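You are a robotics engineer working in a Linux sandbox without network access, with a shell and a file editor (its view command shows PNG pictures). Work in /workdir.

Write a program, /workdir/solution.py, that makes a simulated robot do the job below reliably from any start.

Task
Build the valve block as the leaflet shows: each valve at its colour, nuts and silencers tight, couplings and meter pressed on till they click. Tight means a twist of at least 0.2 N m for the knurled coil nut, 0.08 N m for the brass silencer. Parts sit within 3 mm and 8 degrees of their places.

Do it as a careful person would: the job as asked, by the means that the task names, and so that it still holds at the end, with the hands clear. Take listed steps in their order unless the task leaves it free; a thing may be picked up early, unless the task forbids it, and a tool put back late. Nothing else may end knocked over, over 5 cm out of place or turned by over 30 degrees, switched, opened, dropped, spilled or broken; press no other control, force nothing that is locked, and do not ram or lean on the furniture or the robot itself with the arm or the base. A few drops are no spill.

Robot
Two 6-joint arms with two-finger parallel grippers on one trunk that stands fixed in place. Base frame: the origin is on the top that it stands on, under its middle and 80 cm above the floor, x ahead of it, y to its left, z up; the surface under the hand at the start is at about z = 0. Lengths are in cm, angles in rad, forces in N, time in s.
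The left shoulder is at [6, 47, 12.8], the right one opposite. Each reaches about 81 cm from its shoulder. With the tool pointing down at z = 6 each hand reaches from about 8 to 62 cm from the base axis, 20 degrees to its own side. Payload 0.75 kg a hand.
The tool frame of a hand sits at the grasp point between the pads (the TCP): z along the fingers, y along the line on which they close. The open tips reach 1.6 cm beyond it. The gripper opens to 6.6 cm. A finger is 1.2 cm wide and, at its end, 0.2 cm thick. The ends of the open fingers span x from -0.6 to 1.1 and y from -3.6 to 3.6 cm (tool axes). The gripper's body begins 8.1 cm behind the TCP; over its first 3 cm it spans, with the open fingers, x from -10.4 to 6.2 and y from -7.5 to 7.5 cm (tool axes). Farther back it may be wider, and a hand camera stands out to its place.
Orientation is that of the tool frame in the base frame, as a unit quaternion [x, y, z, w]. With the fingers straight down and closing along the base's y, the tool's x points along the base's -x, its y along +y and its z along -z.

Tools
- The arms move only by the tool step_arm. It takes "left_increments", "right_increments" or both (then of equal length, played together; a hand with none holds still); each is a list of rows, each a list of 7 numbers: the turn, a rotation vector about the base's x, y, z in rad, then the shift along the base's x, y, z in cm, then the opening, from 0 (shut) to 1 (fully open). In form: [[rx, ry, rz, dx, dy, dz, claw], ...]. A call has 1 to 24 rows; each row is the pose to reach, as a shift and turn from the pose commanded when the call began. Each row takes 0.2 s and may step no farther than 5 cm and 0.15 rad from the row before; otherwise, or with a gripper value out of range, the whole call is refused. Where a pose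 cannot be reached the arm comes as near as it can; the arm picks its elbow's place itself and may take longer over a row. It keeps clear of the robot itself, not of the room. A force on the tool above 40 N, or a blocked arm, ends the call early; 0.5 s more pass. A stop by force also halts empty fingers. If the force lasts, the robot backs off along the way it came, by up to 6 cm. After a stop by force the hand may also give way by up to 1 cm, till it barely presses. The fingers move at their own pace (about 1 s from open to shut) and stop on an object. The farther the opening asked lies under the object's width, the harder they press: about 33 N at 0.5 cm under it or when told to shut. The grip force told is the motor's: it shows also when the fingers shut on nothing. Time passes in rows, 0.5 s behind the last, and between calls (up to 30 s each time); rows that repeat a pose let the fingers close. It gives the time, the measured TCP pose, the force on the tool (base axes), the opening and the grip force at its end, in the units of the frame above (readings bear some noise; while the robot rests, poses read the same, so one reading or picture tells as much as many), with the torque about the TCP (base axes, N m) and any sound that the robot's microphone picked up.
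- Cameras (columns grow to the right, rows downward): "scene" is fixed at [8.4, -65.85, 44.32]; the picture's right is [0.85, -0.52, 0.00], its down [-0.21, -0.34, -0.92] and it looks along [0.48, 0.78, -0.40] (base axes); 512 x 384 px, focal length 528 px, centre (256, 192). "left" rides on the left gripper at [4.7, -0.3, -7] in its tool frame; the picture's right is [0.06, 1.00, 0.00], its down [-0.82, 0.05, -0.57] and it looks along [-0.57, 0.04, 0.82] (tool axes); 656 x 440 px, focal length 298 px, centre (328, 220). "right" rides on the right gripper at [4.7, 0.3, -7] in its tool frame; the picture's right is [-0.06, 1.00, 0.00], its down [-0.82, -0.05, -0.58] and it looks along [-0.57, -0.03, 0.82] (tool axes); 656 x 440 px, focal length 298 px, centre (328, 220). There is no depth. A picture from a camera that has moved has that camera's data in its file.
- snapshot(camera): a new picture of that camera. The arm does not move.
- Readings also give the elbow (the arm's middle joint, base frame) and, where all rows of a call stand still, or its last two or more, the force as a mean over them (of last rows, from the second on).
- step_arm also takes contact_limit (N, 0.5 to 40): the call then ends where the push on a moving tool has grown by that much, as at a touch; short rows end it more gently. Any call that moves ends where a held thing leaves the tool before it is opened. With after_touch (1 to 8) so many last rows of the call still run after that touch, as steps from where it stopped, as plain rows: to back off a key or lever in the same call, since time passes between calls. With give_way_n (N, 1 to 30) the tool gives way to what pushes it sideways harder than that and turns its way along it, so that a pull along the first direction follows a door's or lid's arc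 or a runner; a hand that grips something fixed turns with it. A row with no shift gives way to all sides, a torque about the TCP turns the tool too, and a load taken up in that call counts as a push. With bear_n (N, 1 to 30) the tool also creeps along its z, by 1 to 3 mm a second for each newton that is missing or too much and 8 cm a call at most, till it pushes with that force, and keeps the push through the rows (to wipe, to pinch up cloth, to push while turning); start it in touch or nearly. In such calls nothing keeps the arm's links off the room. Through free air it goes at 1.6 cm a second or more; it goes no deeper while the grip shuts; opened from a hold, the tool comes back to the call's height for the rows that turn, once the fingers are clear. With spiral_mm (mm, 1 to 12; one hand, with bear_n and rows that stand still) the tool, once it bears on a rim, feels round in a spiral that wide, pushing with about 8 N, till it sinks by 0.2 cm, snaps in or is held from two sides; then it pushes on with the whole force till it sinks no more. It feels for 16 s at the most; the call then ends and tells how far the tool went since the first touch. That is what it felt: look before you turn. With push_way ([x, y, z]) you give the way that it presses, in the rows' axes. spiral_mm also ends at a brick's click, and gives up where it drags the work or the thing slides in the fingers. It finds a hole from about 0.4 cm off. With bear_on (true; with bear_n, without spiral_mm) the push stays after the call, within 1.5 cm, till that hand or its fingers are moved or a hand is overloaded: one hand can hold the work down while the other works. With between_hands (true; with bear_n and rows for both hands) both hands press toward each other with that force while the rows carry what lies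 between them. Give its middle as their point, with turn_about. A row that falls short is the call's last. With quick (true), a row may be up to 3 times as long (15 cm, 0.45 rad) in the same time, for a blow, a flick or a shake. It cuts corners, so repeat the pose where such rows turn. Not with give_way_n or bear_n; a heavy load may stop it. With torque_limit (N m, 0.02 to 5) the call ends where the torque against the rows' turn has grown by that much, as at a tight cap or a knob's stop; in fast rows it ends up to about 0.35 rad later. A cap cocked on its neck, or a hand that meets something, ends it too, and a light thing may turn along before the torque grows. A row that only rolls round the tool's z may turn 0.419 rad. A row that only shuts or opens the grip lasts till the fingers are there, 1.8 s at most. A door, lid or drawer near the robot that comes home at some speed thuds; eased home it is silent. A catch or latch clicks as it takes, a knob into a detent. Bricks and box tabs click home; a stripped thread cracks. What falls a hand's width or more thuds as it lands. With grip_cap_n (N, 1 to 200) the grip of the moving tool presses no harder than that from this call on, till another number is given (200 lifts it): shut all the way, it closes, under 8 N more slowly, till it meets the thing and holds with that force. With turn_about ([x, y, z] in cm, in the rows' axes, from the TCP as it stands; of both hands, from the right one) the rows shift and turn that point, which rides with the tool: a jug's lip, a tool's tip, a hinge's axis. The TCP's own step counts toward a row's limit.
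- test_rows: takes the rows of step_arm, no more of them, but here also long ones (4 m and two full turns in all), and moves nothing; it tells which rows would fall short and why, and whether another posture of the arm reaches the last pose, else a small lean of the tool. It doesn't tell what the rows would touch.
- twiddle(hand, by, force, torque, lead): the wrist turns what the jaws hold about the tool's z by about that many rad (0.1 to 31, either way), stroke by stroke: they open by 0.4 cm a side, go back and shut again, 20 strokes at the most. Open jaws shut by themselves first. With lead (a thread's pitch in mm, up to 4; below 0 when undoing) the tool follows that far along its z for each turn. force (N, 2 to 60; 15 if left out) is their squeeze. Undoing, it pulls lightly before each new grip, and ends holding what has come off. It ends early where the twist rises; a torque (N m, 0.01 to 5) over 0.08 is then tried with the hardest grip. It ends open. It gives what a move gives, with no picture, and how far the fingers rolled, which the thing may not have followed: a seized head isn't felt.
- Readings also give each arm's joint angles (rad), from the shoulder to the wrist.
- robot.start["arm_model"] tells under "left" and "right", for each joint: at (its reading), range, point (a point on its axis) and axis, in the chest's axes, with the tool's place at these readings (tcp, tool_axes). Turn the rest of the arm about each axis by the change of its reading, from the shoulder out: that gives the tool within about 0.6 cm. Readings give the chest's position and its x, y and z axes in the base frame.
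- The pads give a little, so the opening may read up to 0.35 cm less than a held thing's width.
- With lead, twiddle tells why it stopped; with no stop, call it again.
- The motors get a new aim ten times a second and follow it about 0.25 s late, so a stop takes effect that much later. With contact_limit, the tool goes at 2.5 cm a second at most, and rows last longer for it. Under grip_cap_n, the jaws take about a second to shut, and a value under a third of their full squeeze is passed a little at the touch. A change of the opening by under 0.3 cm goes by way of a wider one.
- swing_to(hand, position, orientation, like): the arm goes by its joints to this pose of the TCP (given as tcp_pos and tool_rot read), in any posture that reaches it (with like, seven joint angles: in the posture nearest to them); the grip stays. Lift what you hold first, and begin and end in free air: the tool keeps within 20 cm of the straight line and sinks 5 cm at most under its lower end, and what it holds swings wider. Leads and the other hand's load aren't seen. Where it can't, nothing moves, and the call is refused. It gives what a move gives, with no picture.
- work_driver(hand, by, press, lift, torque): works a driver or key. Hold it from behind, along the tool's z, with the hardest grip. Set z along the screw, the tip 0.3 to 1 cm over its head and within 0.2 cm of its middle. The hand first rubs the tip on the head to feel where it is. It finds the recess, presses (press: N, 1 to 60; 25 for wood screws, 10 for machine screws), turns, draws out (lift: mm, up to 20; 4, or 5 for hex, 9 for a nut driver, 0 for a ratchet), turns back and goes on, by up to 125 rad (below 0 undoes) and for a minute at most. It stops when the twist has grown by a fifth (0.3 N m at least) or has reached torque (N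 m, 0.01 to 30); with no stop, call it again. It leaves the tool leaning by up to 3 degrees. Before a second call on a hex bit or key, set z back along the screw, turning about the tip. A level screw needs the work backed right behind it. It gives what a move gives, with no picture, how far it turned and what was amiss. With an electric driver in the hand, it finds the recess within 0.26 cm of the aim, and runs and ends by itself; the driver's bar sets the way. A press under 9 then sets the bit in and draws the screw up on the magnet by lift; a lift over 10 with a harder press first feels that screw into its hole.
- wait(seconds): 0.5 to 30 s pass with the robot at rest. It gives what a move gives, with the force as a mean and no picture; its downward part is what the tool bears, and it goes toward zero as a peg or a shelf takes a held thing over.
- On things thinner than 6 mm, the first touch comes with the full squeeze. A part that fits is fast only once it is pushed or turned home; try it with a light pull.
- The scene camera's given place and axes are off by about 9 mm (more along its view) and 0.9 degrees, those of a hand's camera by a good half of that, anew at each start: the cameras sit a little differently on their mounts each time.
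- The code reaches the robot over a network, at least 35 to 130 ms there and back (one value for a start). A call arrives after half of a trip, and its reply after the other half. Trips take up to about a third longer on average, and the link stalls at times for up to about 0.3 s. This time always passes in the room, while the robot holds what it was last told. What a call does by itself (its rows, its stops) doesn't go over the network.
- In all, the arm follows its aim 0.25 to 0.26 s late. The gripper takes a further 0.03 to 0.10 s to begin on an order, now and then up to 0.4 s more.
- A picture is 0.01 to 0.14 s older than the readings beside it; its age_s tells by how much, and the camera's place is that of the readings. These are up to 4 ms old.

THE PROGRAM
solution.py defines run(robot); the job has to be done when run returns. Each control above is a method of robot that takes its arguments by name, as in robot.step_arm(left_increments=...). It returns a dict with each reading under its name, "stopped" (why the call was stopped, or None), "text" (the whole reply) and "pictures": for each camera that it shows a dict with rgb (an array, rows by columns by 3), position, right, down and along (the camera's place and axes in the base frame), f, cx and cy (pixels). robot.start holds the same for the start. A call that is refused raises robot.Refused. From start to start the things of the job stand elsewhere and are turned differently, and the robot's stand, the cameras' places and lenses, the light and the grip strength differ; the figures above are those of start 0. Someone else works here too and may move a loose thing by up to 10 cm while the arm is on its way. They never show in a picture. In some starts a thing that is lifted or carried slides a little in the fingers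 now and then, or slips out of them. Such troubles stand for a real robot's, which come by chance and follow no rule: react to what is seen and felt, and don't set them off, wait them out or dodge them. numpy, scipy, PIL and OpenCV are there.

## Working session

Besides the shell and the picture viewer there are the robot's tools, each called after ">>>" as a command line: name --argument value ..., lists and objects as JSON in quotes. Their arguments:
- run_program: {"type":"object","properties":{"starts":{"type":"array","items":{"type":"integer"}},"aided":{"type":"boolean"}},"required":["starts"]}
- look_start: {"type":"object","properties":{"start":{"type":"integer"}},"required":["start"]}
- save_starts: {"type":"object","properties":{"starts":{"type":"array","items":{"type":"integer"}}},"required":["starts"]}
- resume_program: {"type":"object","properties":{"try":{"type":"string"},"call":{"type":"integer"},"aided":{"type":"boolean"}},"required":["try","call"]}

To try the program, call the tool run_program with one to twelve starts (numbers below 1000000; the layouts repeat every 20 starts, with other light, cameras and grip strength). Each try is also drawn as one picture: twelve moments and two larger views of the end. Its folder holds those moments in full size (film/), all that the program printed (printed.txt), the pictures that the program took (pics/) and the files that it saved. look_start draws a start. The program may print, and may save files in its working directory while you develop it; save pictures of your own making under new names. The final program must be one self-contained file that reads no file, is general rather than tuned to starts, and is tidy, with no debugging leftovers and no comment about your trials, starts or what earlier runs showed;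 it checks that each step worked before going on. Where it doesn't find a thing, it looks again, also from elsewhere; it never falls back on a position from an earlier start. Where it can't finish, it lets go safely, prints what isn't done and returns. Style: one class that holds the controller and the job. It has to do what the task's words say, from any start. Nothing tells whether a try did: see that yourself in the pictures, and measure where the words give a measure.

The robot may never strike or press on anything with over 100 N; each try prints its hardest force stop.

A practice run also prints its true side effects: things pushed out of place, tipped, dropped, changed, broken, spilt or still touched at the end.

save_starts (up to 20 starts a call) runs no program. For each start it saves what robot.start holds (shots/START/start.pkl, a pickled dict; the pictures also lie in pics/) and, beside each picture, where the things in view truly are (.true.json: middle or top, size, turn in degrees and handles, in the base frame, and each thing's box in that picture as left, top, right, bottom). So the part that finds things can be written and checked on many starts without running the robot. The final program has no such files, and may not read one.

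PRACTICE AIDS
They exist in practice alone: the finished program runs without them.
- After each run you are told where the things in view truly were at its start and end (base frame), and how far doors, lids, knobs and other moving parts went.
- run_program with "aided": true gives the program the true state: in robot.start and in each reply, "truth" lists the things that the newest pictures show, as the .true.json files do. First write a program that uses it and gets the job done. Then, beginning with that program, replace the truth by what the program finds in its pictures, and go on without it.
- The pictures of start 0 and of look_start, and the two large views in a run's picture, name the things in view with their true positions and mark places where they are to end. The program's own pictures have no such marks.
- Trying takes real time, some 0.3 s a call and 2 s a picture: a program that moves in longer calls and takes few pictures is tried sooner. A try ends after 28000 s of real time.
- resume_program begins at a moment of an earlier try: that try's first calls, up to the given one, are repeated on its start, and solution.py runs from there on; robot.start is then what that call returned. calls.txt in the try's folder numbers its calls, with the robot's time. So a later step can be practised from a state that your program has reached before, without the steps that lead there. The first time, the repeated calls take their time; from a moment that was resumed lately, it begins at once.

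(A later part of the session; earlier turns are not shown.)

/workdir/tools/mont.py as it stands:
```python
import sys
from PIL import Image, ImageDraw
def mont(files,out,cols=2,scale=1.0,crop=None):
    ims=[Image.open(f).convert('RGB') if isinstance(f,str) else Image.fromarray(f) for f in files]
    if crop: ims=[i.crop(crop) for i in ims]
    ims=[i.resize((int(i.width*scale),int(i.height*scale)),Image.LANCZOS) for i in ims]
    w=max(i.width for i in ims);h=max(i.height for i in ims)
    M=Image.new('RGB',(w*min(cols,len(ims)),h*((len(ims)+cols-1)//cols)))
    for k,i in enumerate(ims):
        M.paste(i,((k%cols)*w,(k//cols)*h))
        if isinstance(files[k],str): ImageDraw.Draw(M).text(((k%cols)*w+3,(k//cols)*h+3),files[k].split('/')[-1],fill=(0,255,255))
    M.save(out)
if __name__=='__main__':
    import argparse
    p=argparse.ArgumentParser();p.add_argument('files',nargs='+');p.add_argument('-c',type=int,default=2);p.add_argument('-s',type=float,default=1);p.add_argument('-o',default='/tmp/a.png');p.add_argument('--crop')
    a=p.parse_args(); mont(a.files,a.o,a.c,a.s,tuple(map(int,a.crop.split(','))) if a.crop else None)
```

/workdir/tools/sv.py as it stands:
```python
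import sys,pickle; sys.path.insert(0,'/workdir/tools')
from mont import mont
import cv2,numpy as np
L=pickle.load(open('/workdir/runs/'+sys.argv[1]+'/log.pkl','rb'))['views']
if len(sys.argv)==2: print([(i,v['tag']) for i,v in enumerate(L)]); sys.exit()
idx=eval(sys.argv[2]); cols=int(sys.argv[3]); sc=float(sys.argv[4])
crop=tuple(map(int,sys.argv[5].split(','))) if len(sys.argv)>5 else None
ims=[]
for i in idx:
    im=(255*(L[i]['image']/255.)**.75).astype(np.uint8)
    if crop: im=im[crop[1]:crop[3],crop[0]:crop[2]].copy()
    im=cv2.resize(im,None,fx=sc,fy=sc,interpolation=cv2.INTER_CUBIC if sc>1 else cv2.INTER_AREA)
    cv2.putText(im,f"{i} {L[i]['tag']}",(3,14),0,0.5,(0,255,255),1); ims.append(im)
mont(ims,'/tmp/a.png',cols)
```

```bash
cd /workdir; sed 's/stopped in row [0-9]* ([a-z]* hand): //' runs/010_start9/printed.txt | cut -c1-330 | sed -n 15,92p | grep -v "^ held"; python tools/sv.py 010_start9 | cut -c150-; sed -n 125,141p runs/010_start9/calls.txt | tr '\n' ';'
```

```text
gasket score 0.91 [-0.12  0.05  0.05] arrive [0.91 0.19 0.12]
  settle [ 0.2  -0.19  0.29] [ 0.16 -0.18  0.37]
  settle [-0.1  -0.01 -0.2 ] [-0.07  0.01 -0.04]
 at score 0.87 [-0.04  0.02 -0.04] in hand [0.37 0.05 1.47]
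shut t 63.5 F [-4.4, 3.1, 3.7] M [0.03, -0.22, 0.02] w 3.09 30.9 lag [-0.33 -1.2   0.87  0.38 -0.09 -0.42]  
up t 66.6 F [1.7, -1.4, -4.6] M [-0.05, -0.28, -0.05] w 3.09 31.4 lag [-0.04  0.47  1.32  0.17 -0.26  0.09]  
  settle [-0.14 -0.03 -0.06]
  part at [0.22 0.01 7.08] rot [0.55 2.08 0.61] block True drift [ 0.07 -0.02  0.03]
  settle [-0.29  0.01  0.35] [-0.04 -0.04  0.81] [-0.01 -0.08  0.76] [ 0.01 -0.09  0.21]
  part at [-0.07  0.1   7.3 ] rot [ 0.16  0.33 -0.04] block True drift [ 0.01 -0.   -0.  ]
  settle [ 0.06 -0.09  0.12] [ 0.06 -0.12  0.12] [-0.01 -0.01 -0.17]
  part at [-0.03 -0.01  7.6 ] rot [-0.16  0.2  -0.08] block True drift [0.   0.   0.01]
{'bear_n': 6, 'spiral_mm': 5} t 82.3 F [1.6, -5.7, 3.8] M [0.11, 0.1, 0.0] w 3.09 30.9 lag [-0.35 -1.05  6.28  0.47 -5.71 -0.26] it sank and bears again, or is held from two sides; the commanded pose is now the measured one ['the left tool went since the first touch: [0.09, 0.13, -1.31]']
   moved [ 0.2  -0.   -1.84]
  part at [ 0.11 -0.05  5.77] rot [-1.03  0.34 -0.25] block True drift [-0.06 -0.01 -0.01]
{'bear_n': 6} t 88.0 F [1.4, -4.2, 10.6] M [0.32, 0.25, -0.03] w 3.09 31.1 lag [ 0.05 -0.44  0.77 -0.06 -0.99  0.1 ]  
   moved [ 0.01 -0.07 -0.01]
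  part at [ 0.12 -0.05  5.79] rot [-1.58  0.04 -0.35] block True drift [-0.02  0.1   0.04]
open t 90.6 F [1.5, -3.3, 1.4] M [0.26, 0.05, -0.01] w 4.59 0.1 lag [ 0.01  0.02 -0.09 -0.03  0.11  0.04]  
yellow valve score 0.95 [-0.04  0.2   0.11] arrive [-0.02 -0.15 -0.29]
  settle [-0.06 -0.04 -0.05]
  settle [0.06 0.16 0.06] [-0.01  0.15  0.08]
 at score 0.94 [-0.04 -0.02 -0.03] in hand [0.08 0.01 2.42]
shut t 102.4 F [5.2, -3.1, -0.5] M [-0.01, 0.03, 0.03] w 3.1 31.2 lag [-0.36  1.21 -0.5   1.01  0.61 -0.95]  
up t 105.5 F [2.5, -0.1, -5.4] M [-0.13, -0.17, -0.02] w 3.1 31.1 lag [-0.76  1.44  0.17  0.86  0.16 -1.02]  
  settle [ 0.    0.05 -0.41] [-0.09 -0.02  0.1 ]
  part at [0.06 0.06 7.28] rot [0.61 0.19 0.01] block True drift [ 0.02  0.02 -0.05]
{'bear_n': 6, 'spiral_mm': 5} t 123.5 F [-0.5, -1.0, 3.8] M [0.18, 0.16, 0.02] w 3.1 31.1 lag [  0.11   0.59  14.81  -0.14 -15.39  -0.02]  ['the left tool went since the first touch: [-0.04, 0.0, -4.81]']
   moved [-0.02  0.08 -6.31]
  part at [ 0.05 -0.    0.93] rot [-1.07 -1.04  0.02] block True drift [-0.02 -0.06 -0.04]
open t 125.2 F [-3.0, 4.7, 0.4] M [-0.18, -0.17, -0.03] w 4.6 0.0 lag [-0.38  0.2  -0.19  0.04  0.19 -0.06]  
coil score 0.85 [-0.17 -0.06  0.02] arrive [ 0.19 -0.04  0.19]
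  settle [0.03 0.   0.14]
  settle [0.16 0.08 0.2 ] [0.17 0.09 0.28] [0.2  0.05 0.28] [0.17 0.1  0.19] [0.13 0.11 0.18]
 at score 0.82 [ 0.02 -0.05  0.01] in hand [-0.2   0.09  2.26]
shut t 141.6 F [-7.5, -3.4, 0.5] M [0.1, 0.02, -0.01] w 2.86 31.2 lag [-0.03  0.29  0.35  0.41  0.3  -0.45]  
up t 144.7 F [-0.9, -0.4, -5.6] M [0.18, -0.14, 0.04] w 2.86 31.0 lag [-0.32  1.75  0.    0.84  0.16 -0.63]  
  settle [ 0.05  0.02 -0.17]
  part at [-0.18 -0.04  7.59] rot [-0.23  0.38 -0.32] block True drift [-0.1   0.02  0.02]
  settle [ 0.17  0.03 -0.17] [-0.04  0.08  0.1 ] [-0.16  0.13  0.02] [ 0.11  0.22 -0.01]
  part at [-0.13 -0.25  7.44] rot [-0.47 -0.48 -0.07] block True drift [-0.03  0.02  0.03]
  settle [ 0.15  0.23 -0.02] [ 0.11 -0.05 -0.33] [ 0.02  0.05 -0.17]
  part at [-0.01 -0.07  7.54] rot [-0.03 -0.25 -0.67] block True drift [-0.01 -0.01 -0.03]
{'bear_n': 6, 'spiral_mm': 5} t 158.8 F [2.2, 8.8, 5.4] M [-0.15, 0.05, -0.02] w 2.86 31.1 lag [-0.12  1.61  1.33  0.16 -2.   -0.44] it sank and bears again, or is held from two sides; the commanded pose is now the measured one ['the right tool went since the first touch: [0.03, 0.04, -1.22]']
   moved [ 0.13  0.22 -1.89]
  part at [0.09 0.07 5.64] rot [-0.71  0.25 -1.1 ] block True drift [ 0.01 -0.04  0.  ]
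{'bear_n': 6} t 161.9 F [3.3, 7.6, 11.3] M [-0.37, 0.16, -0.03] w 2.86 30.8 lag [ 0.02 -0.06  0.12 -0.05 -0.21 -0.08]  
   moved [0.03 0.05 0.  ]
  part at [0.09 0.09 5.64] rot [-0.76  0.08 -1.57] block True drift [-0. -0.  0.]
open t 163.6 F [-3.1, -6.4, 0.0] M [0.19, -0.16, 0.02] w 4.36 0.0 lag [-0.06  0.19 -0.21 -0.09 -0.14 -0.12]  
nut score 0.75 [-0.2   0.    0.12] arrive [0.01 0.17 0.89]
  settle [0.23 0.14 0.81] [0.16 0.13 0.85] [0.18 0.14 0.81]
  settle [-0.15 -0.18 -0.38] [-0.02 -0.05 -0.06]
 at score 0.68 [ 0.02 -0.03 -0.08] in hand [-0.01 -0.07  2.11]
shut t 174.4 F [-1.4, -1.7, 3.3] M [0.17, -0.01, -0.04] w 2.48 30.8 lag [-0.05 -0.27  0.45  0.43 -0.71 -0.18]  
up t 177.5 F [1.6, 1.4, -4.7] M [0.05, -0.17, 0.0] w 2.48 31.0 lag [ 0.03  1.6   0.84  0.17 -0.61 -0.08]  
  settle [ 0.01  0.06 -0.36] [0.05 0.03 0.  ]
  part at [-0.01 -0.03  7.34] rot [ 0.85 -4.87  0.09] block True drift [-0.05 -0.03 -0.03]
{'bear_n': 4, 'spiral_mm': 3} t 201.2 F [-9.6, -27.7, 5.1] M [-0.02, -0.01, -0.01] w 2.47 30.4 lag [ 0.31  1.11  1.74 -0.49 -1.83  2.17]  ['the right tool went since the first touch: [-0.18, -0.07, -0.09]']
   moved [-0.2   0.06 -0.64]
, (16, ''), (17, ''), (18, 'gasket pre'), (19, 'gasket at'), (20, 'gasket held'), (21, 'gasket fit'), (22, 'gasket fit'), (23, 'gasket fit'), (24, 'gasket fit'), (25, 'gasket fit'), (26, 'after'), (27, 'yellow valve pre'), (28, 'yellow valve at'), (29, 'yellow valve held'), (30, 'yellow valve fit'), (31, 'yellow valve fit'), (32, 'after'), (33, 'coil pre'), (34, 'coil at'), (35, 'coil held'), (36, 'coil fit'), (37, 'coil fit'), (38, 'coil fit'), (39, 'coil fit'), (40, 'coil fit'), (41, 'after'), (42, 'nut pre'), (43, 'nut at'), (44, 'nut held'), (45, 'nut fit'), (46, 'nut fit')]
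125 169.3 s step_arm;126 170.2 s step_arm;127 171.1 s step_arm;128 172.1 s step_arm;129 172.9 s step_arm;130 173.1 s snapshot;131 174.4 s step_arm;132 176.1 s step_arm;133 177.5 s step_arm;134 177.7 s snapshot;135 179.7 s step_arm;136 180.8 s step_arm;137 182.2 s step_arm;138 183.1 s step_arm;139 183.2 s snapshot;140 201.2 s step_arm;141 201.3 s snapshot;
```

```bash
cd /workdir; python tools/sv.py 010_start9 "[20,21,24,35,39,42,43,44,45,46]" 4 1.5 220,40,440,260; grep -A1 "gasket score" runs/010_start9/printed.txt | head -1; grep "^ held" runs/010_start9/printed.txt | head -7
```

```text
gasket score 0.91 [-0.12  0.05  0.05] arrive [0.91 0.19 0.12]
 held score 0.59 [0.72 0.81 0.31] [ 0.35 -0.01  1.58]
 held score 0.79 [ 0.13  2.98 -0.13] [ 0.36 -0.    2.03]
 held score 0.79 [ 0.13  3.14 -0.17] [ 0.37 -0.    2.02]
 held score 0.78 [ 0.22  3.09 -0.11] [ 0.37 -0.    2.03]
 held score 0.75 [ 0.11  3.51 -0.14] [ 0.36 -0.    2.03]
 held score 0.75 [-0.04  3.41 -0.15] [0.36 0.   2.03]
 held score 0.92 [ 1.01 -1.35  0.01] [ 0.03 -0.05  2.45]
```

View /tmp/a.png

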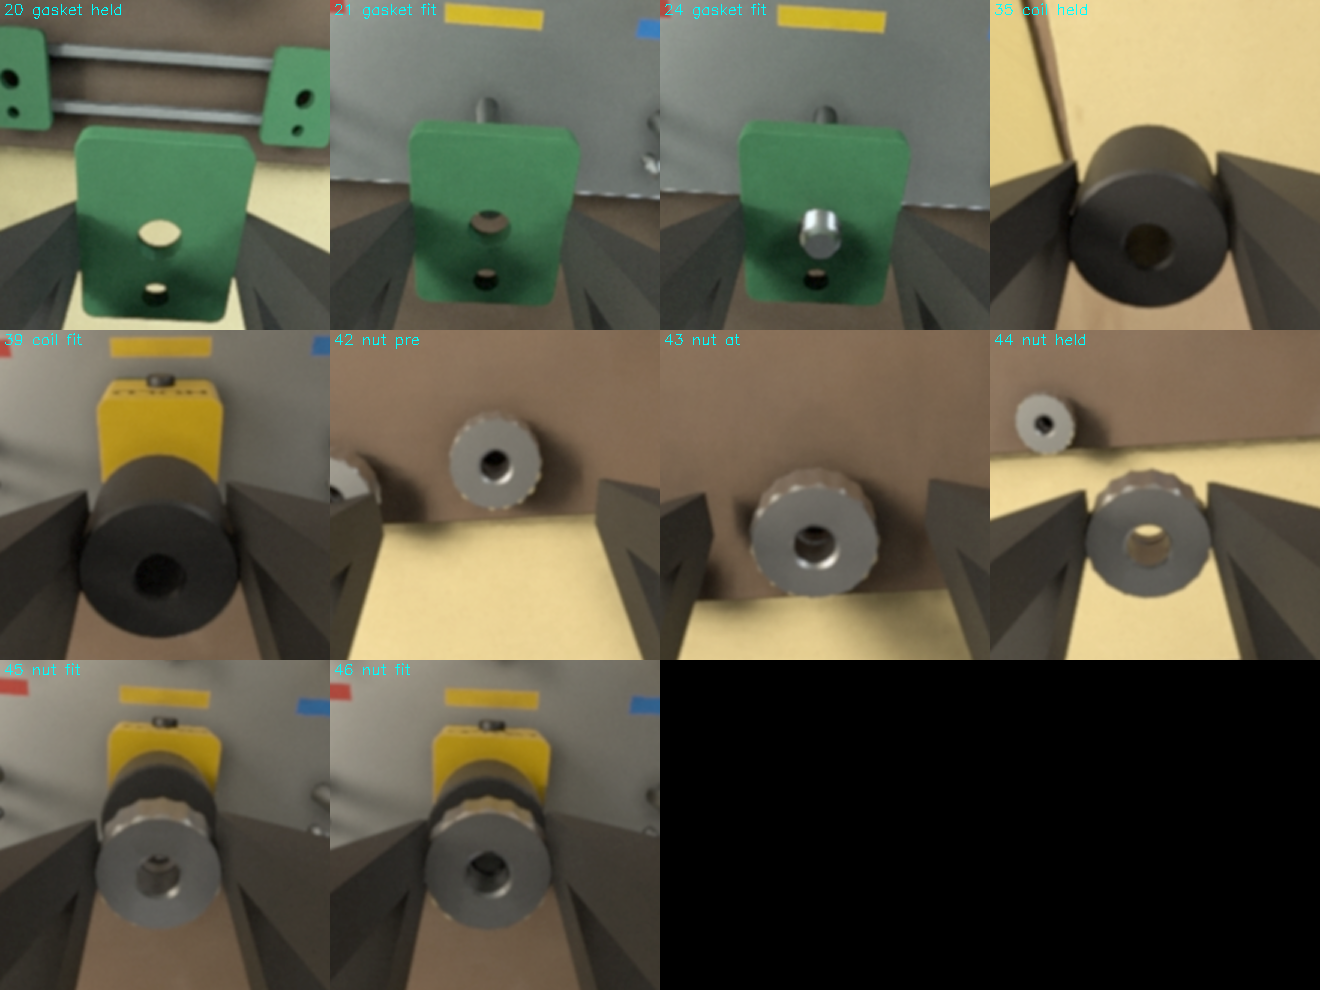

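```bash
cd /workdir; ls; ls src dev tools runs; wc -l src/* dev/*; cat src/a_geo.py src/b_fit.py
```

```text
dev
pics
runs
shots
solution.py
src
start0
tools
dev:
__pycache__
ba.py
basic.py
h.py
kin0.py
vis0.py
x.py

runs:
002_start2
003_start0
004_start0
005_start0
006_start0
007_start100
007_start101
007_start102
007_start103
007_start104
007_start105
007_start106
007_start107
007_start108
007_start109
007_start110
007_start111
008_start0
008_start103
009_start0
010_start9

src:
a_geo.py
b_fit.py
c_arm.py
d_models.py
e_find.py
f_job.py

tools:
__pycache__
ba0.py
ba1.py
ba2.py
f0.py
f1.py
f2.py
f3.py
k5.py
kin1.py
kin2.py
kin3.py
kin4.py
m1.py
m2.py
m3.py
mont.py
p0.py
p1.py
p2.py
showlog.py
sv.py
t1.py
zoom.py
     66 src/a_geo.py
    159 src/b_fit.py
     58 src/c_arm.py
     73 src/d_models.py
     35 src/e_find.py
    193 src/f_job.py
      0 dev/__pycache__
     38 dev/ba.py
     34 dev/basic.py
     21 dev/h.py
     27 dev/kin0.py
     81 dev/vis0.py
     85 dev/x.py
    870 total
"""Builds the valve block with two soft arms that are guided by their hand cameras.

Lengths are in cm. A pose is a 4x4 matrix, a twist is [turn, shift].
"""
from collections import namedtuple
from types import SimpleNamespace

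import cv2
import numpy as np
from numpy.linalg import inv, norm
from scipy.spatial import ConvexHull
from scipy.spatial.transform import Rotation

DEG = np.pi / 180
UP = np.array([0.0, 0.0, 1.0])


# ---------------------------------------------------------------- geometry

def pose(turn=(0, 0, 0), shift=(0, 0, 0)):
    """A pose from a rotation (vector or matrix) and a shift."""
    result = np.eye(4)
    turn = np.array(turn, float)
    result[:3, :3] = turn if turn.ndim == 2 else cv2.Rodrigues(turn)[0]
    result[:3, 3] = shift
    return result


def at(x=0.0, y=0.0, z=0.0, yaw=0.0):
    return pose(UP * yaw, (x, y, z))


def apply(frame, points):
    return np.asarray(points, float) @ frame[:3, :3].T + frame[:3, 3]


def twist(start, end):
    """The turn and the shift that lead from one pose to another, in their common axes."""
    turn = Rotation.from_matrix(end[:3, :3] @ start[:3, :3].T).as_rotvec()
    return np.r_[turn, end[:3, 3] - start[:3, 3]]


def moved(frame, step):
    return pose(pose(step[:3])[:3, :3] @ frame[:3, :3], frame[:3, 3] + step[3:])


def raised(frame, height):
    return at(z=height) @ frame


def tilt_of(frame):
    return np.arccos(np.clip(frame[2, 2], -1, 1))


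def yaw_of(frame):
    return np.arctan2(frame[1, 0] - frame[0, 1], frame[0, 0] + frame[1, 1])


def wrapped(angle):
    return (angle + np.pi) % (2 * np.pi) - np.pi


def pointing(place, yaw=0.0, pitch=0.0, roll=0.0):
    """A tool pose with the fingers down; a positive pitch points them away from the camera."""
    turn = Rotation.from_euler("ZYX", [yaw, -pitch, roll])
    return pose(turn.as_matrix() @ np.diag([-1.0, 1.0, -1.0]), place)


# ---------------------------------------------------------------- outlines in pictures

# A model is a list of convex shapes. A body shows its outline and hides what is behind it,
# a face shows its rim from the front. The tint is what a shape has more of than its surroundings.
Shape = namedtuple("Shape", "points tint weight planes")
TINTS = {"any": (0, 0, 0), "red": (1, -.7, -.3), "yellow": (.5, .5, -1), "blue": (-1, 0, 1),
         "green": (-.8, 1, -.2), "brass": (.7, .3, -1), "dark": (-.4, -.4, -.4), "light": (.4, .4, .4)}


def body(*layers, tint="any", weight=1.0):
    points = np.vstack(layers)
    return Shape(points, tint, weight, np.unique(ConvexHull(points).equations.round(5), axis=0))


def face(points, tint="any", weight=1.0):
    return Shape(np.array(points, float), tint, weight, None)


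def ring(radius, z, x=0.0, y=0.0, corners=28):
    angle = np.arange(corners) * 2 * np.pi / corners
    return np.c_[x + radius * np.cos(angle), y + radius * np.sin(angle), np.full(corners, z)]


def rectangle(x0, x1, y0, y1, z):
    return np.array([[x0, y0, z], [x1, y0, z], [x1, y1, z], [x0, y1, z]], float)


def placed(model, frame, weight=1.0):
    result = []
    for shape in model:
        planes = None if shape.planes is None else shape.planes @ inv(frame)
        result.append(Shape(apply(frame, shape.points), shape.tint, shape.weight * weight, planes))
    return result


def project(view, points):
    return points[..., :2] / np.maximum(points[..., 2:], 0.3) * view.focal + view.centre


def silhouette(view, model, frame, grow=0):
    """The pixels that a model covers; frame is its pose in the camera's axes."""
    mask = np.zeros(view.image.shape[:2], np.uint8)
    for shape in model:
        points = apply(frame, shape.points)
        if points[:, 2].max() > 1:
            cv2.fillConvexPoly(mask, cv2.convexHull(project(view, points).round().astype(np.int32)), 1)
    return cv2.dilate(mask, np.ones((2 * grow + 1,) * 2)) > 0


def behind(planes, eye, points):
    """Which points a convex body hides from the eye."""
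    start = planes[:, :3] @ eye + planes[:, 3] - 0.02
    rate = (points - eye) @ planes[:, :3].T + 1e-12
    enter = np.where(rate < 0, -start / rate, 0).max(1)
    leave = np.where(rate > 0, -start / rate, 1).min(1)
    return (enter < leave) & (enter < 0.993)


def outline(view, model, frame, hidden=None):
    """Points on a model's visible edges, with their normals in the picture, tints and weights."""
    eye = inv(frame)[:3, 3]
    rows = [np.zeros((0, 10))]
    for index, shape in enumerate(model):
        corners = shape.points
        seen = apply(frame, corners)
        if shape.weight == 0 or seen[:, 2].min() < 1:
            continue
        if shape.planes is None:
            normal = np.cross(corners[1] - corners[0], corners[2] - corners[1])
            if normal @ (eye - corners[0]) < 0.15 * norm(normal) * norm(eye - corners[0]):
                continue
        pixels = project(view, seen)
        first = cv2.convexHull(pixels.astype(np.float32), returnPoints=False).ravel()
        second = np.roll(first, -1)
        lengths = norm(pixels[second] - pixels[first], axis=1)
        ends = np.r_[0, np.cumsum(lengths)]
        along = np.arange(1.5, ends[-1], max(3, ends[-1] / 250))
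        side = np.searchsorted(ends, along) - 1
        a, b = first[side], second[side]
        share = (along - ends[side]) / lengths[side]
        share = share * seen[a, 2] / (share * seen[a, 2] + (1 - share) * seen[b, 2])
        points = corners[a] + share[:, None] * (corners[b] - corners[a])
        normals = (pixels[b] - pixels[a])[:, ::-1] * [1, -1] / lengths[side, None]
        normals *= np.sign(np.sum(normals * (pixels[a] - pixels.mean(0)), 1))[:, None]
        rows.append(np.c_[points, normals, np.tile([*TINTS[shape.tint], shape.weight, index], (len(a), 1))])
    rows = np.vstack(rows)
    pixels = project(view, apply(frame, rows[:, :3])).round().astype(int)
    inside = np.all((pixels > 3) & (pixels < np.array(view.image.shape[1::-1]) - 4), 1)
    if hidden is not None:
        inside[inside] = ~hidden[pixels[inside, 1], pixels[inside, 0]]
    rows = rows[inside]
    for index, shape in enumerate(model):
        if shape.planes is not None:
            rows = rows[~behind(shape.planes, eye, rows[:, :3]) | (rows[:, 9] == index)]
    return SimpleNamespace(points=rows[:, :3], normals=rows[:, 3:5], tints=rows[:, 5:8],
                           weights=rows[:, 8], shapes=rows[:, 9].astype(int))


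def nearest_edges(view, pixels, normals, tints, reach):
    """How far along each normal the best edge lies, and how strong it is."""
    steps = np.arange(-reach - 1, reach + 1.01, 0.5)
    profile = 0
    for aside in (-1, 0, 1):
        grid = pixels[:, None] + steps[:, None] * normals[:, None] + aside * (normals[:, ::-1] * [1, -1])[:, None]
        profile = profile + cv2.remap(view.image, grid.astype(np.float32), None, cv2.INTER_LINEAR,
                                      borderMode=cv2.BORDER_REPLICATE) / 3
    drop, steps = profile[:, :-2] - profile[:, 2:], steps[1:-1]
    strength = np.where(tints.any(1)[:, None], np.einsum("nsc,nc->ns", drop, tints), 0.6 * norm(drop, axis=2))
    middle = strength[:, 1:-1]
    merit = np.where((middle >= strength[:, 2:]) & (middle > strength[:, :-2]),
                     middle * np.exp(-0.8 * (steps[1:-1] / reach) ** 2), -1)
    best, every = merit.argmax(1) + 1, np.arange(len(pixels))
    before, peak, after = (strength[every, best + k] for k in (-1, 0, 1))
    shift = np.clip(0.5 * (before - after) / np.minimum(before - 2 * peak + after, -1e-6), -0.5, 0.5)
    return steps[best] + 0.5 * shift, np.where(merit.max(1) > 0, peak, 0)


def fit(sights, model, guess, spread, reaches=(10, 6, 4, 3, 2), start=None):
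    """Moves a model till its edges lie on those of the pictures.

    A sight is (view, pose of the guess's parent frame in the camera, mask of hidden pixels).
    The spread says how far the pose may lie from the guess, as a twist in the model's axes.
    """
    frame = guess if start is None else start
    prior = np.diag(1 / np.square(spread))
    result = SimpleNamespace(pose=frame, score=0.0, count=0, information=prior, edges=[])
    for reach in reaches:
        found = []
        for view, parent, hidden in sights:
            edges = outline(view, model, parent @ frame, hidden)
            if len(edges.points):
                pixels = project(view, apply(parent @ frame, edges.points))
                shift, strength = nearest_edges(view, pixels, edges.normals, edges.tints, reach)
                edges.goal = np.sum(pixels * edges.normals, 1) + shift
                edges.sharp = np.clip((strength - 1.5) / 5, 0, 1)
                found.append((view, parent, edges))
        if not found:
            return result
        for step in range(4):
            information, pull = prior.copy(), prior @ twist(np.eye(4), inv(frame) @ guess)
            for view, parent, edges in found:
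                seen = apply(parent @ frame, edges.points)
                edges.miss = edges.goal - np.sum(project(view, seen) * edges.normals, 1)
                slope = np.c_[edges.normals, -np.sum(edges.normals * seen[:, :2], 1) / seen[:, 2]]
                slope = slope * view.focal / seen[:, 2:] @ (parent @ frame)[:3, :3]
                slope = np.c_[np.cross(edges.points, slope), slope]
                trust = edges.weights * edges.sharp / (1 + (edges.miss / max(0.6, reach / (1.5 + step))) ** 2) ** 2
                information += slope.T @ (slope * trust[:, None])
                pull += slope.T @ (trust * edges.miss)
            change = np.linalg.solve(information, pull)
            frame = frame @ pose(change[:3], change[3:])
    result.edges = [edges for _, _, edges in found]
    weights = np.concatenate([edges.weights for edges in result.edges])
    hits = np.concatenate([edges.sharp / (1 + (edges.miss / 1.1) ** 4) for edges in result.edges])
    result.pose, result.information, result.count = frame, information, weights.sum()
    result.score = weights @ hits / (weights.sum() + 5)
    return resultwc: dev/__pycache__: Is a directory
```

```bash
cd /workdir; cat src/c_arm.py src/d_models.py src/e_find.py
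```

```text
# ---------------------------------------------------------------- arm kinematics

JOINTS = [0, 1, 3, 4, 5, 6]
WRIST = np.array([0.0, 0.0, -20.0])   # in tool axes
REACH = 59.3   # from the shoulder to the wrist, with the elbow still a little bent


def arm_of(start, name):
    """The joint axes of an arm, from the robot's own description."""
    model = start["arm_model"][name]
    chest = pose(Rotation.from_matrix(np.transpose(start["chest axes"])).as_matrix(), start["chest position"])
    axes = np.array(model["axis"], float)[JOINTS] @ chest[:3, :3].T
    tool = pose(Rotation.from_matrix(np.transpose(model["tool_axes"])).as_matrix(), model["tcp"])
    return SimpleNamespace(home=np.array(model["at"])[JOINTS], limits=np.array(model["range"])[JOINTS],
                           axes=axes / norm(axes, axis=1)[:, None], tool=chest @ tool,
                           points=apply(chest, np.array(model["point"])[JOINTS]))


def forward(arm, angles):
    """The tool's pose and the twist of the tool for each radian of each joint."""
    frame, axes, points = np.eye(4), [], []
    for axis, point, angle in zip(arm.axes, arm.points, angles - arm.home):
        axes.append(frame[:3, :3] @ axis)
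        points.append(apply(frame, point))
        turn = cv2.Rodrigues(axis * angle)[0]
        frame = frame @ pose(turn, point - turn @ point)
    frame = frame @ arm.tool
    return frame, np.c_[axes, np.cross(axes, frame[:3, 3] - points)].T


def inverse(arm, frame, angles):
    """The joint angles for a pose, nearest to the given ones; None where there are none."""
    for _ in range(40):
        now, jacobian = forward(arm, angles)
        error = twist(now, frame)
        if np.abs(error).max() < 1e-4:
            return angles
        step = np.linalg.lstsq(jacobian, error, rcond=None)[0]
        angles = angles + step * min(1, 0.5 / np.abs(step).max())
    return None


def wrist_offset(arm, tool):
    return apply(tool, WRIST) - arm.points[1]


def posture(arm, tool):
    """The joint angles for a pose with the elbow up; None where it is out of reach."""
    wrist, home = wrist_offset(arm, tool), wrist_offset(arm, arm.tool)
    if norm(wrist) > REACH:
        return None
    seed = arm.home.copy()
    seed[0] += np.arctan2(np.cross(home, wrist)[2], home[:2] @ wrist[:2]) * arm.axes[0, 2]
    turned, jacobian = forward(arm, seed)
    seed[5] += twist(turned, tool)[:3] @ jacobian[:3, 5]
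    return inverse(arm, tool, seed)


# ---------------------------------------------------------------- the things of the job

TIP = np.array([0.39, 0.0, 1.55])   # middle of the finger tips, in tool axes
FULL_OPENING = 6.6


def fingers(width):
    """The two fingers in tool axes."""
    wedge = [[0.89, -0.01, 1.53], [-0.1, -0.01, 1.53], [0.89, 0.16, 1.53], [-0.1, 0.16, 1.53],
             [-2.53, 0.68, -5.07], [2.57, 0.68, -5.07], [2.18, 3.17, -5.07], [-0.73, 3.17, -5.07]]
    knuckle = [ring(0.8, y, 2.27, -4.97, 12)[:, [0, 2, 1]] for y in (0.4, 2.9)]
    root = [[x, y, z] for x, z in ((2.6, -5), (-2.4, -4.6), (2.6, -6), (-2.4, -7)) for y in (0.6, 3.6)]
    return [body((np.array(points) + [0, width / 2, 0]) * [1, side, 1], tint="dark", weight=weight)
            for side in (-1, 1) for points, weight in ((wedge, 1), (np.vstack(knuckle), 0), (root, 0))]


def cylinder(radius, z0, z1, x=0.0, y=0.0, corners=28, **looks):
    return body(ring(radius, z0, x, y, corners), ring(radius, z1, x, y, corners), **looks)


def bore(radius, height, x=0.0, tint="dark"):
    """Both mouths of a hole that runs through a part."""
    return [face(ring(radius, height, x), tint), face(ring(radius, 0, x)[::-1], tint)]


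def plate(height, tint):
    """The shape that gaskets and valves share; x points to the dowel hole."""
    corners = [(1.7, 1.25), (-1.7, 1.25), (-1.7, -1.25), (1.7, -1.25)]
    rim = np.vstack([ring(0.35, 0, x, y, 16)[np.arange(4 * k, 4 * k + 5) % 16] for k, (x, y) in enumerate(corners)])
    return [body(rim, rim + UP * height, tint=tint), *bore(0.425, height), *bore(0.27, height, 1.36)]


def valve(tint):
    button = body(*(ring(0.4, x, 0.9)[:, ::-1] for x in (-2.05, -2.3)), tint="dark", weight=0.3)
    return plate(2.6, tint) + [button]


COLOUR_PLACES = {"red": -6.0, "yellow": 0.0, "blue": 6.0}
STUD_TOP, NIPPLE_TOP, PORT_TOP = 7.02, 1.42, 0.81
COUPLING_X, METER_PLACE, SILENCER_PLACES = -4.6, (-1.5, 11.8), [(-4.1, -11.8), (1.1, -11.8)]
MARK_X, FLOOR = -2.8, -2.2


def manifold():
    """The base of the valve block. Its frame, on the top face at the middle stud, is the job's frame."""
    top = rectangle(-5.98, 2.98, -13.94, 13.94, 0)
    model = [body(top, top - UP * 2.12, weight=0.05), face(top, weight=0.2)]
    for tint, y in COLOUR_PLACES.items():
        model += [face(rectangle(MARK_X - 0.25, MARK_X + 0.25, y - 1.5, y + 1.5, 0.01), tint),
                  face(rectangle(-1.93, -0.39, y - 2.1, y + 2.1, -6.01)[:, ::-1], tint),
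                  body(ring(0.39, 0, 0, y), ring(0.39, STUD_TOP - 0.1, 0, y), ring(0.29, STUD_TOP, 0, y), weight=0.5),
                  cylinder(0.24, 0, 1.16, 1.4, y, weight=0.5)]
    for x, y in [(COUPLING_X, y) for y in COLOUR_PLACES.values()] + [METER_PLACE]:
        model += [cylinder(0.69, 0, 0.3, x, y, 6, tint="brass"),
                  body(ring(0.32, 0.3, x, y), ring(0.32, 1.21, x, y), ring(0.21, NIPPLE_TOP, x, y), tint="brass")]
    return model + [cylinder(0.385, 0, PORT_TOP, x, y, tint="brass") for x, y in SILENCER_PLACES]


MODELS = {
    "gasket": plate(0.6, "green"),
    **{tint + " valve": valve(tint) for tint in COLOUR_PLACES},
    "coil": [cylinder(1.49, 0.03, 2.57, tint="dark"), face(ring(1.47, 2.58), weight=0.3),
             face(ring(1.47, 0.02)[::-1], weight=0.3), *bore(0.425, 2.58)],
    "nut": [cylinder(1.29, 0.55, 1.45, weight=0.5), cylinder(0.78, 0, 0.55, weight=0.5), face(ring(1.27, 1.47)),
            face(ring(1.27, 0.55)[::-1], weight=0.3), face(ring(0.76, 0)[::-1], weight=0.5), *bore(0.4, 1.47)],
    "coupling": [cylinder(0.79, 1.5, 2.57, tint="blue"), cylinder(0.75, 0, 1.5, weight=0.2), *bore(0.29, 2.58)],
    "silencer": [body(ring(0.84, 0.85), ring(0.6, 2.93), tint="brass"), cylinder(0.87, 0, 0.85, tint="brass", weight=0.4),
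                 face(ring(0.53, 2.95), weight=0.3)],
    "meter": [cylinder(1.98, 1.4, 3.28, tint="dark"), cylinder(0.95, 0, 1.4, tint="brass", weight=0.5),
              face(ring(1.83, 3.29), "light", 2)],
}


# ---------------------------------------------------------------- finding things

def colour_map(image, tint):
    """How surely each pixel has a colour, from 0 to 1."""
    red, green, blue = np.moveaxis(image / (image.sum(2, keepdims=True) + 30), 2, 0)
    excess = {"red": (red - green - 0.15) / 0.1, "yellow": (np.minimum(red, green) - blue - 0.14) / 0.1,
              "blue": (blue - red - 0.1) / 0.1, "green": (green - red - 0.08) / 0.08}
    return excess[tint].clip(0, 1)


def find_manifold(view, camera, model):
    """Fits the manifold wherever a red, a yellow and a blue patch lie in a row, as its marks do."""
    patches = {}
    for tint in COLOUR_PLACES:
        pixels = (colour_map(view.image, tint) > 0.4) & ~view.hidden
        _, _, sizes, middles = cv2.connectedComponentsWithStats(pixels.astype(np.uint8))
        patches[tint] = middles[(sizes[:, 4] > 20) & (sizes[:, 4] < 2500)]
    guesses = []
    for ends in ((red, blue) for red in patches["red"] for blue in patches["blue"]):
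        rays = np.c_[(ends - view.centre) / view.focal, np.ones(2)] @ camera[:3, :3].T
        rays /= -rays[:, 2:]
        row = rays[1] - rays[0]
        middle = camera[:3, 3] + rays.mean(0) * (COLOUR_PLACES["blue"] - COLOUR_PLACES["red"]) / norm(row)
        gaps = norm(patches["yellow"] - project(view, apply(inv(camera), middle)), axis=1)
        if -2 < middle[2] < 10 and np.any(gaps < 0.12 * norm(ends[1] - ends[0])):
            marks = at(*middle, np.arctan2(row[1], row[0]) - np.pi / 2)
            guesses += [marks @ pose((0, lean, 0)) @ offset
                        for offset in (at(-MARK_X), at(6, 0, 1.1)) for lean in (0, -4 * DEG, 4 * DEG)]
    for guess in guesses:
        found = fit([(view, inv(camera), view.hidden)], model, guess, [0.1] * 3 + [3] * 3, (14, 8, 4, 2))
        if found.score > 0.75 and found.count > 200:
            return found.pose
    return None
```

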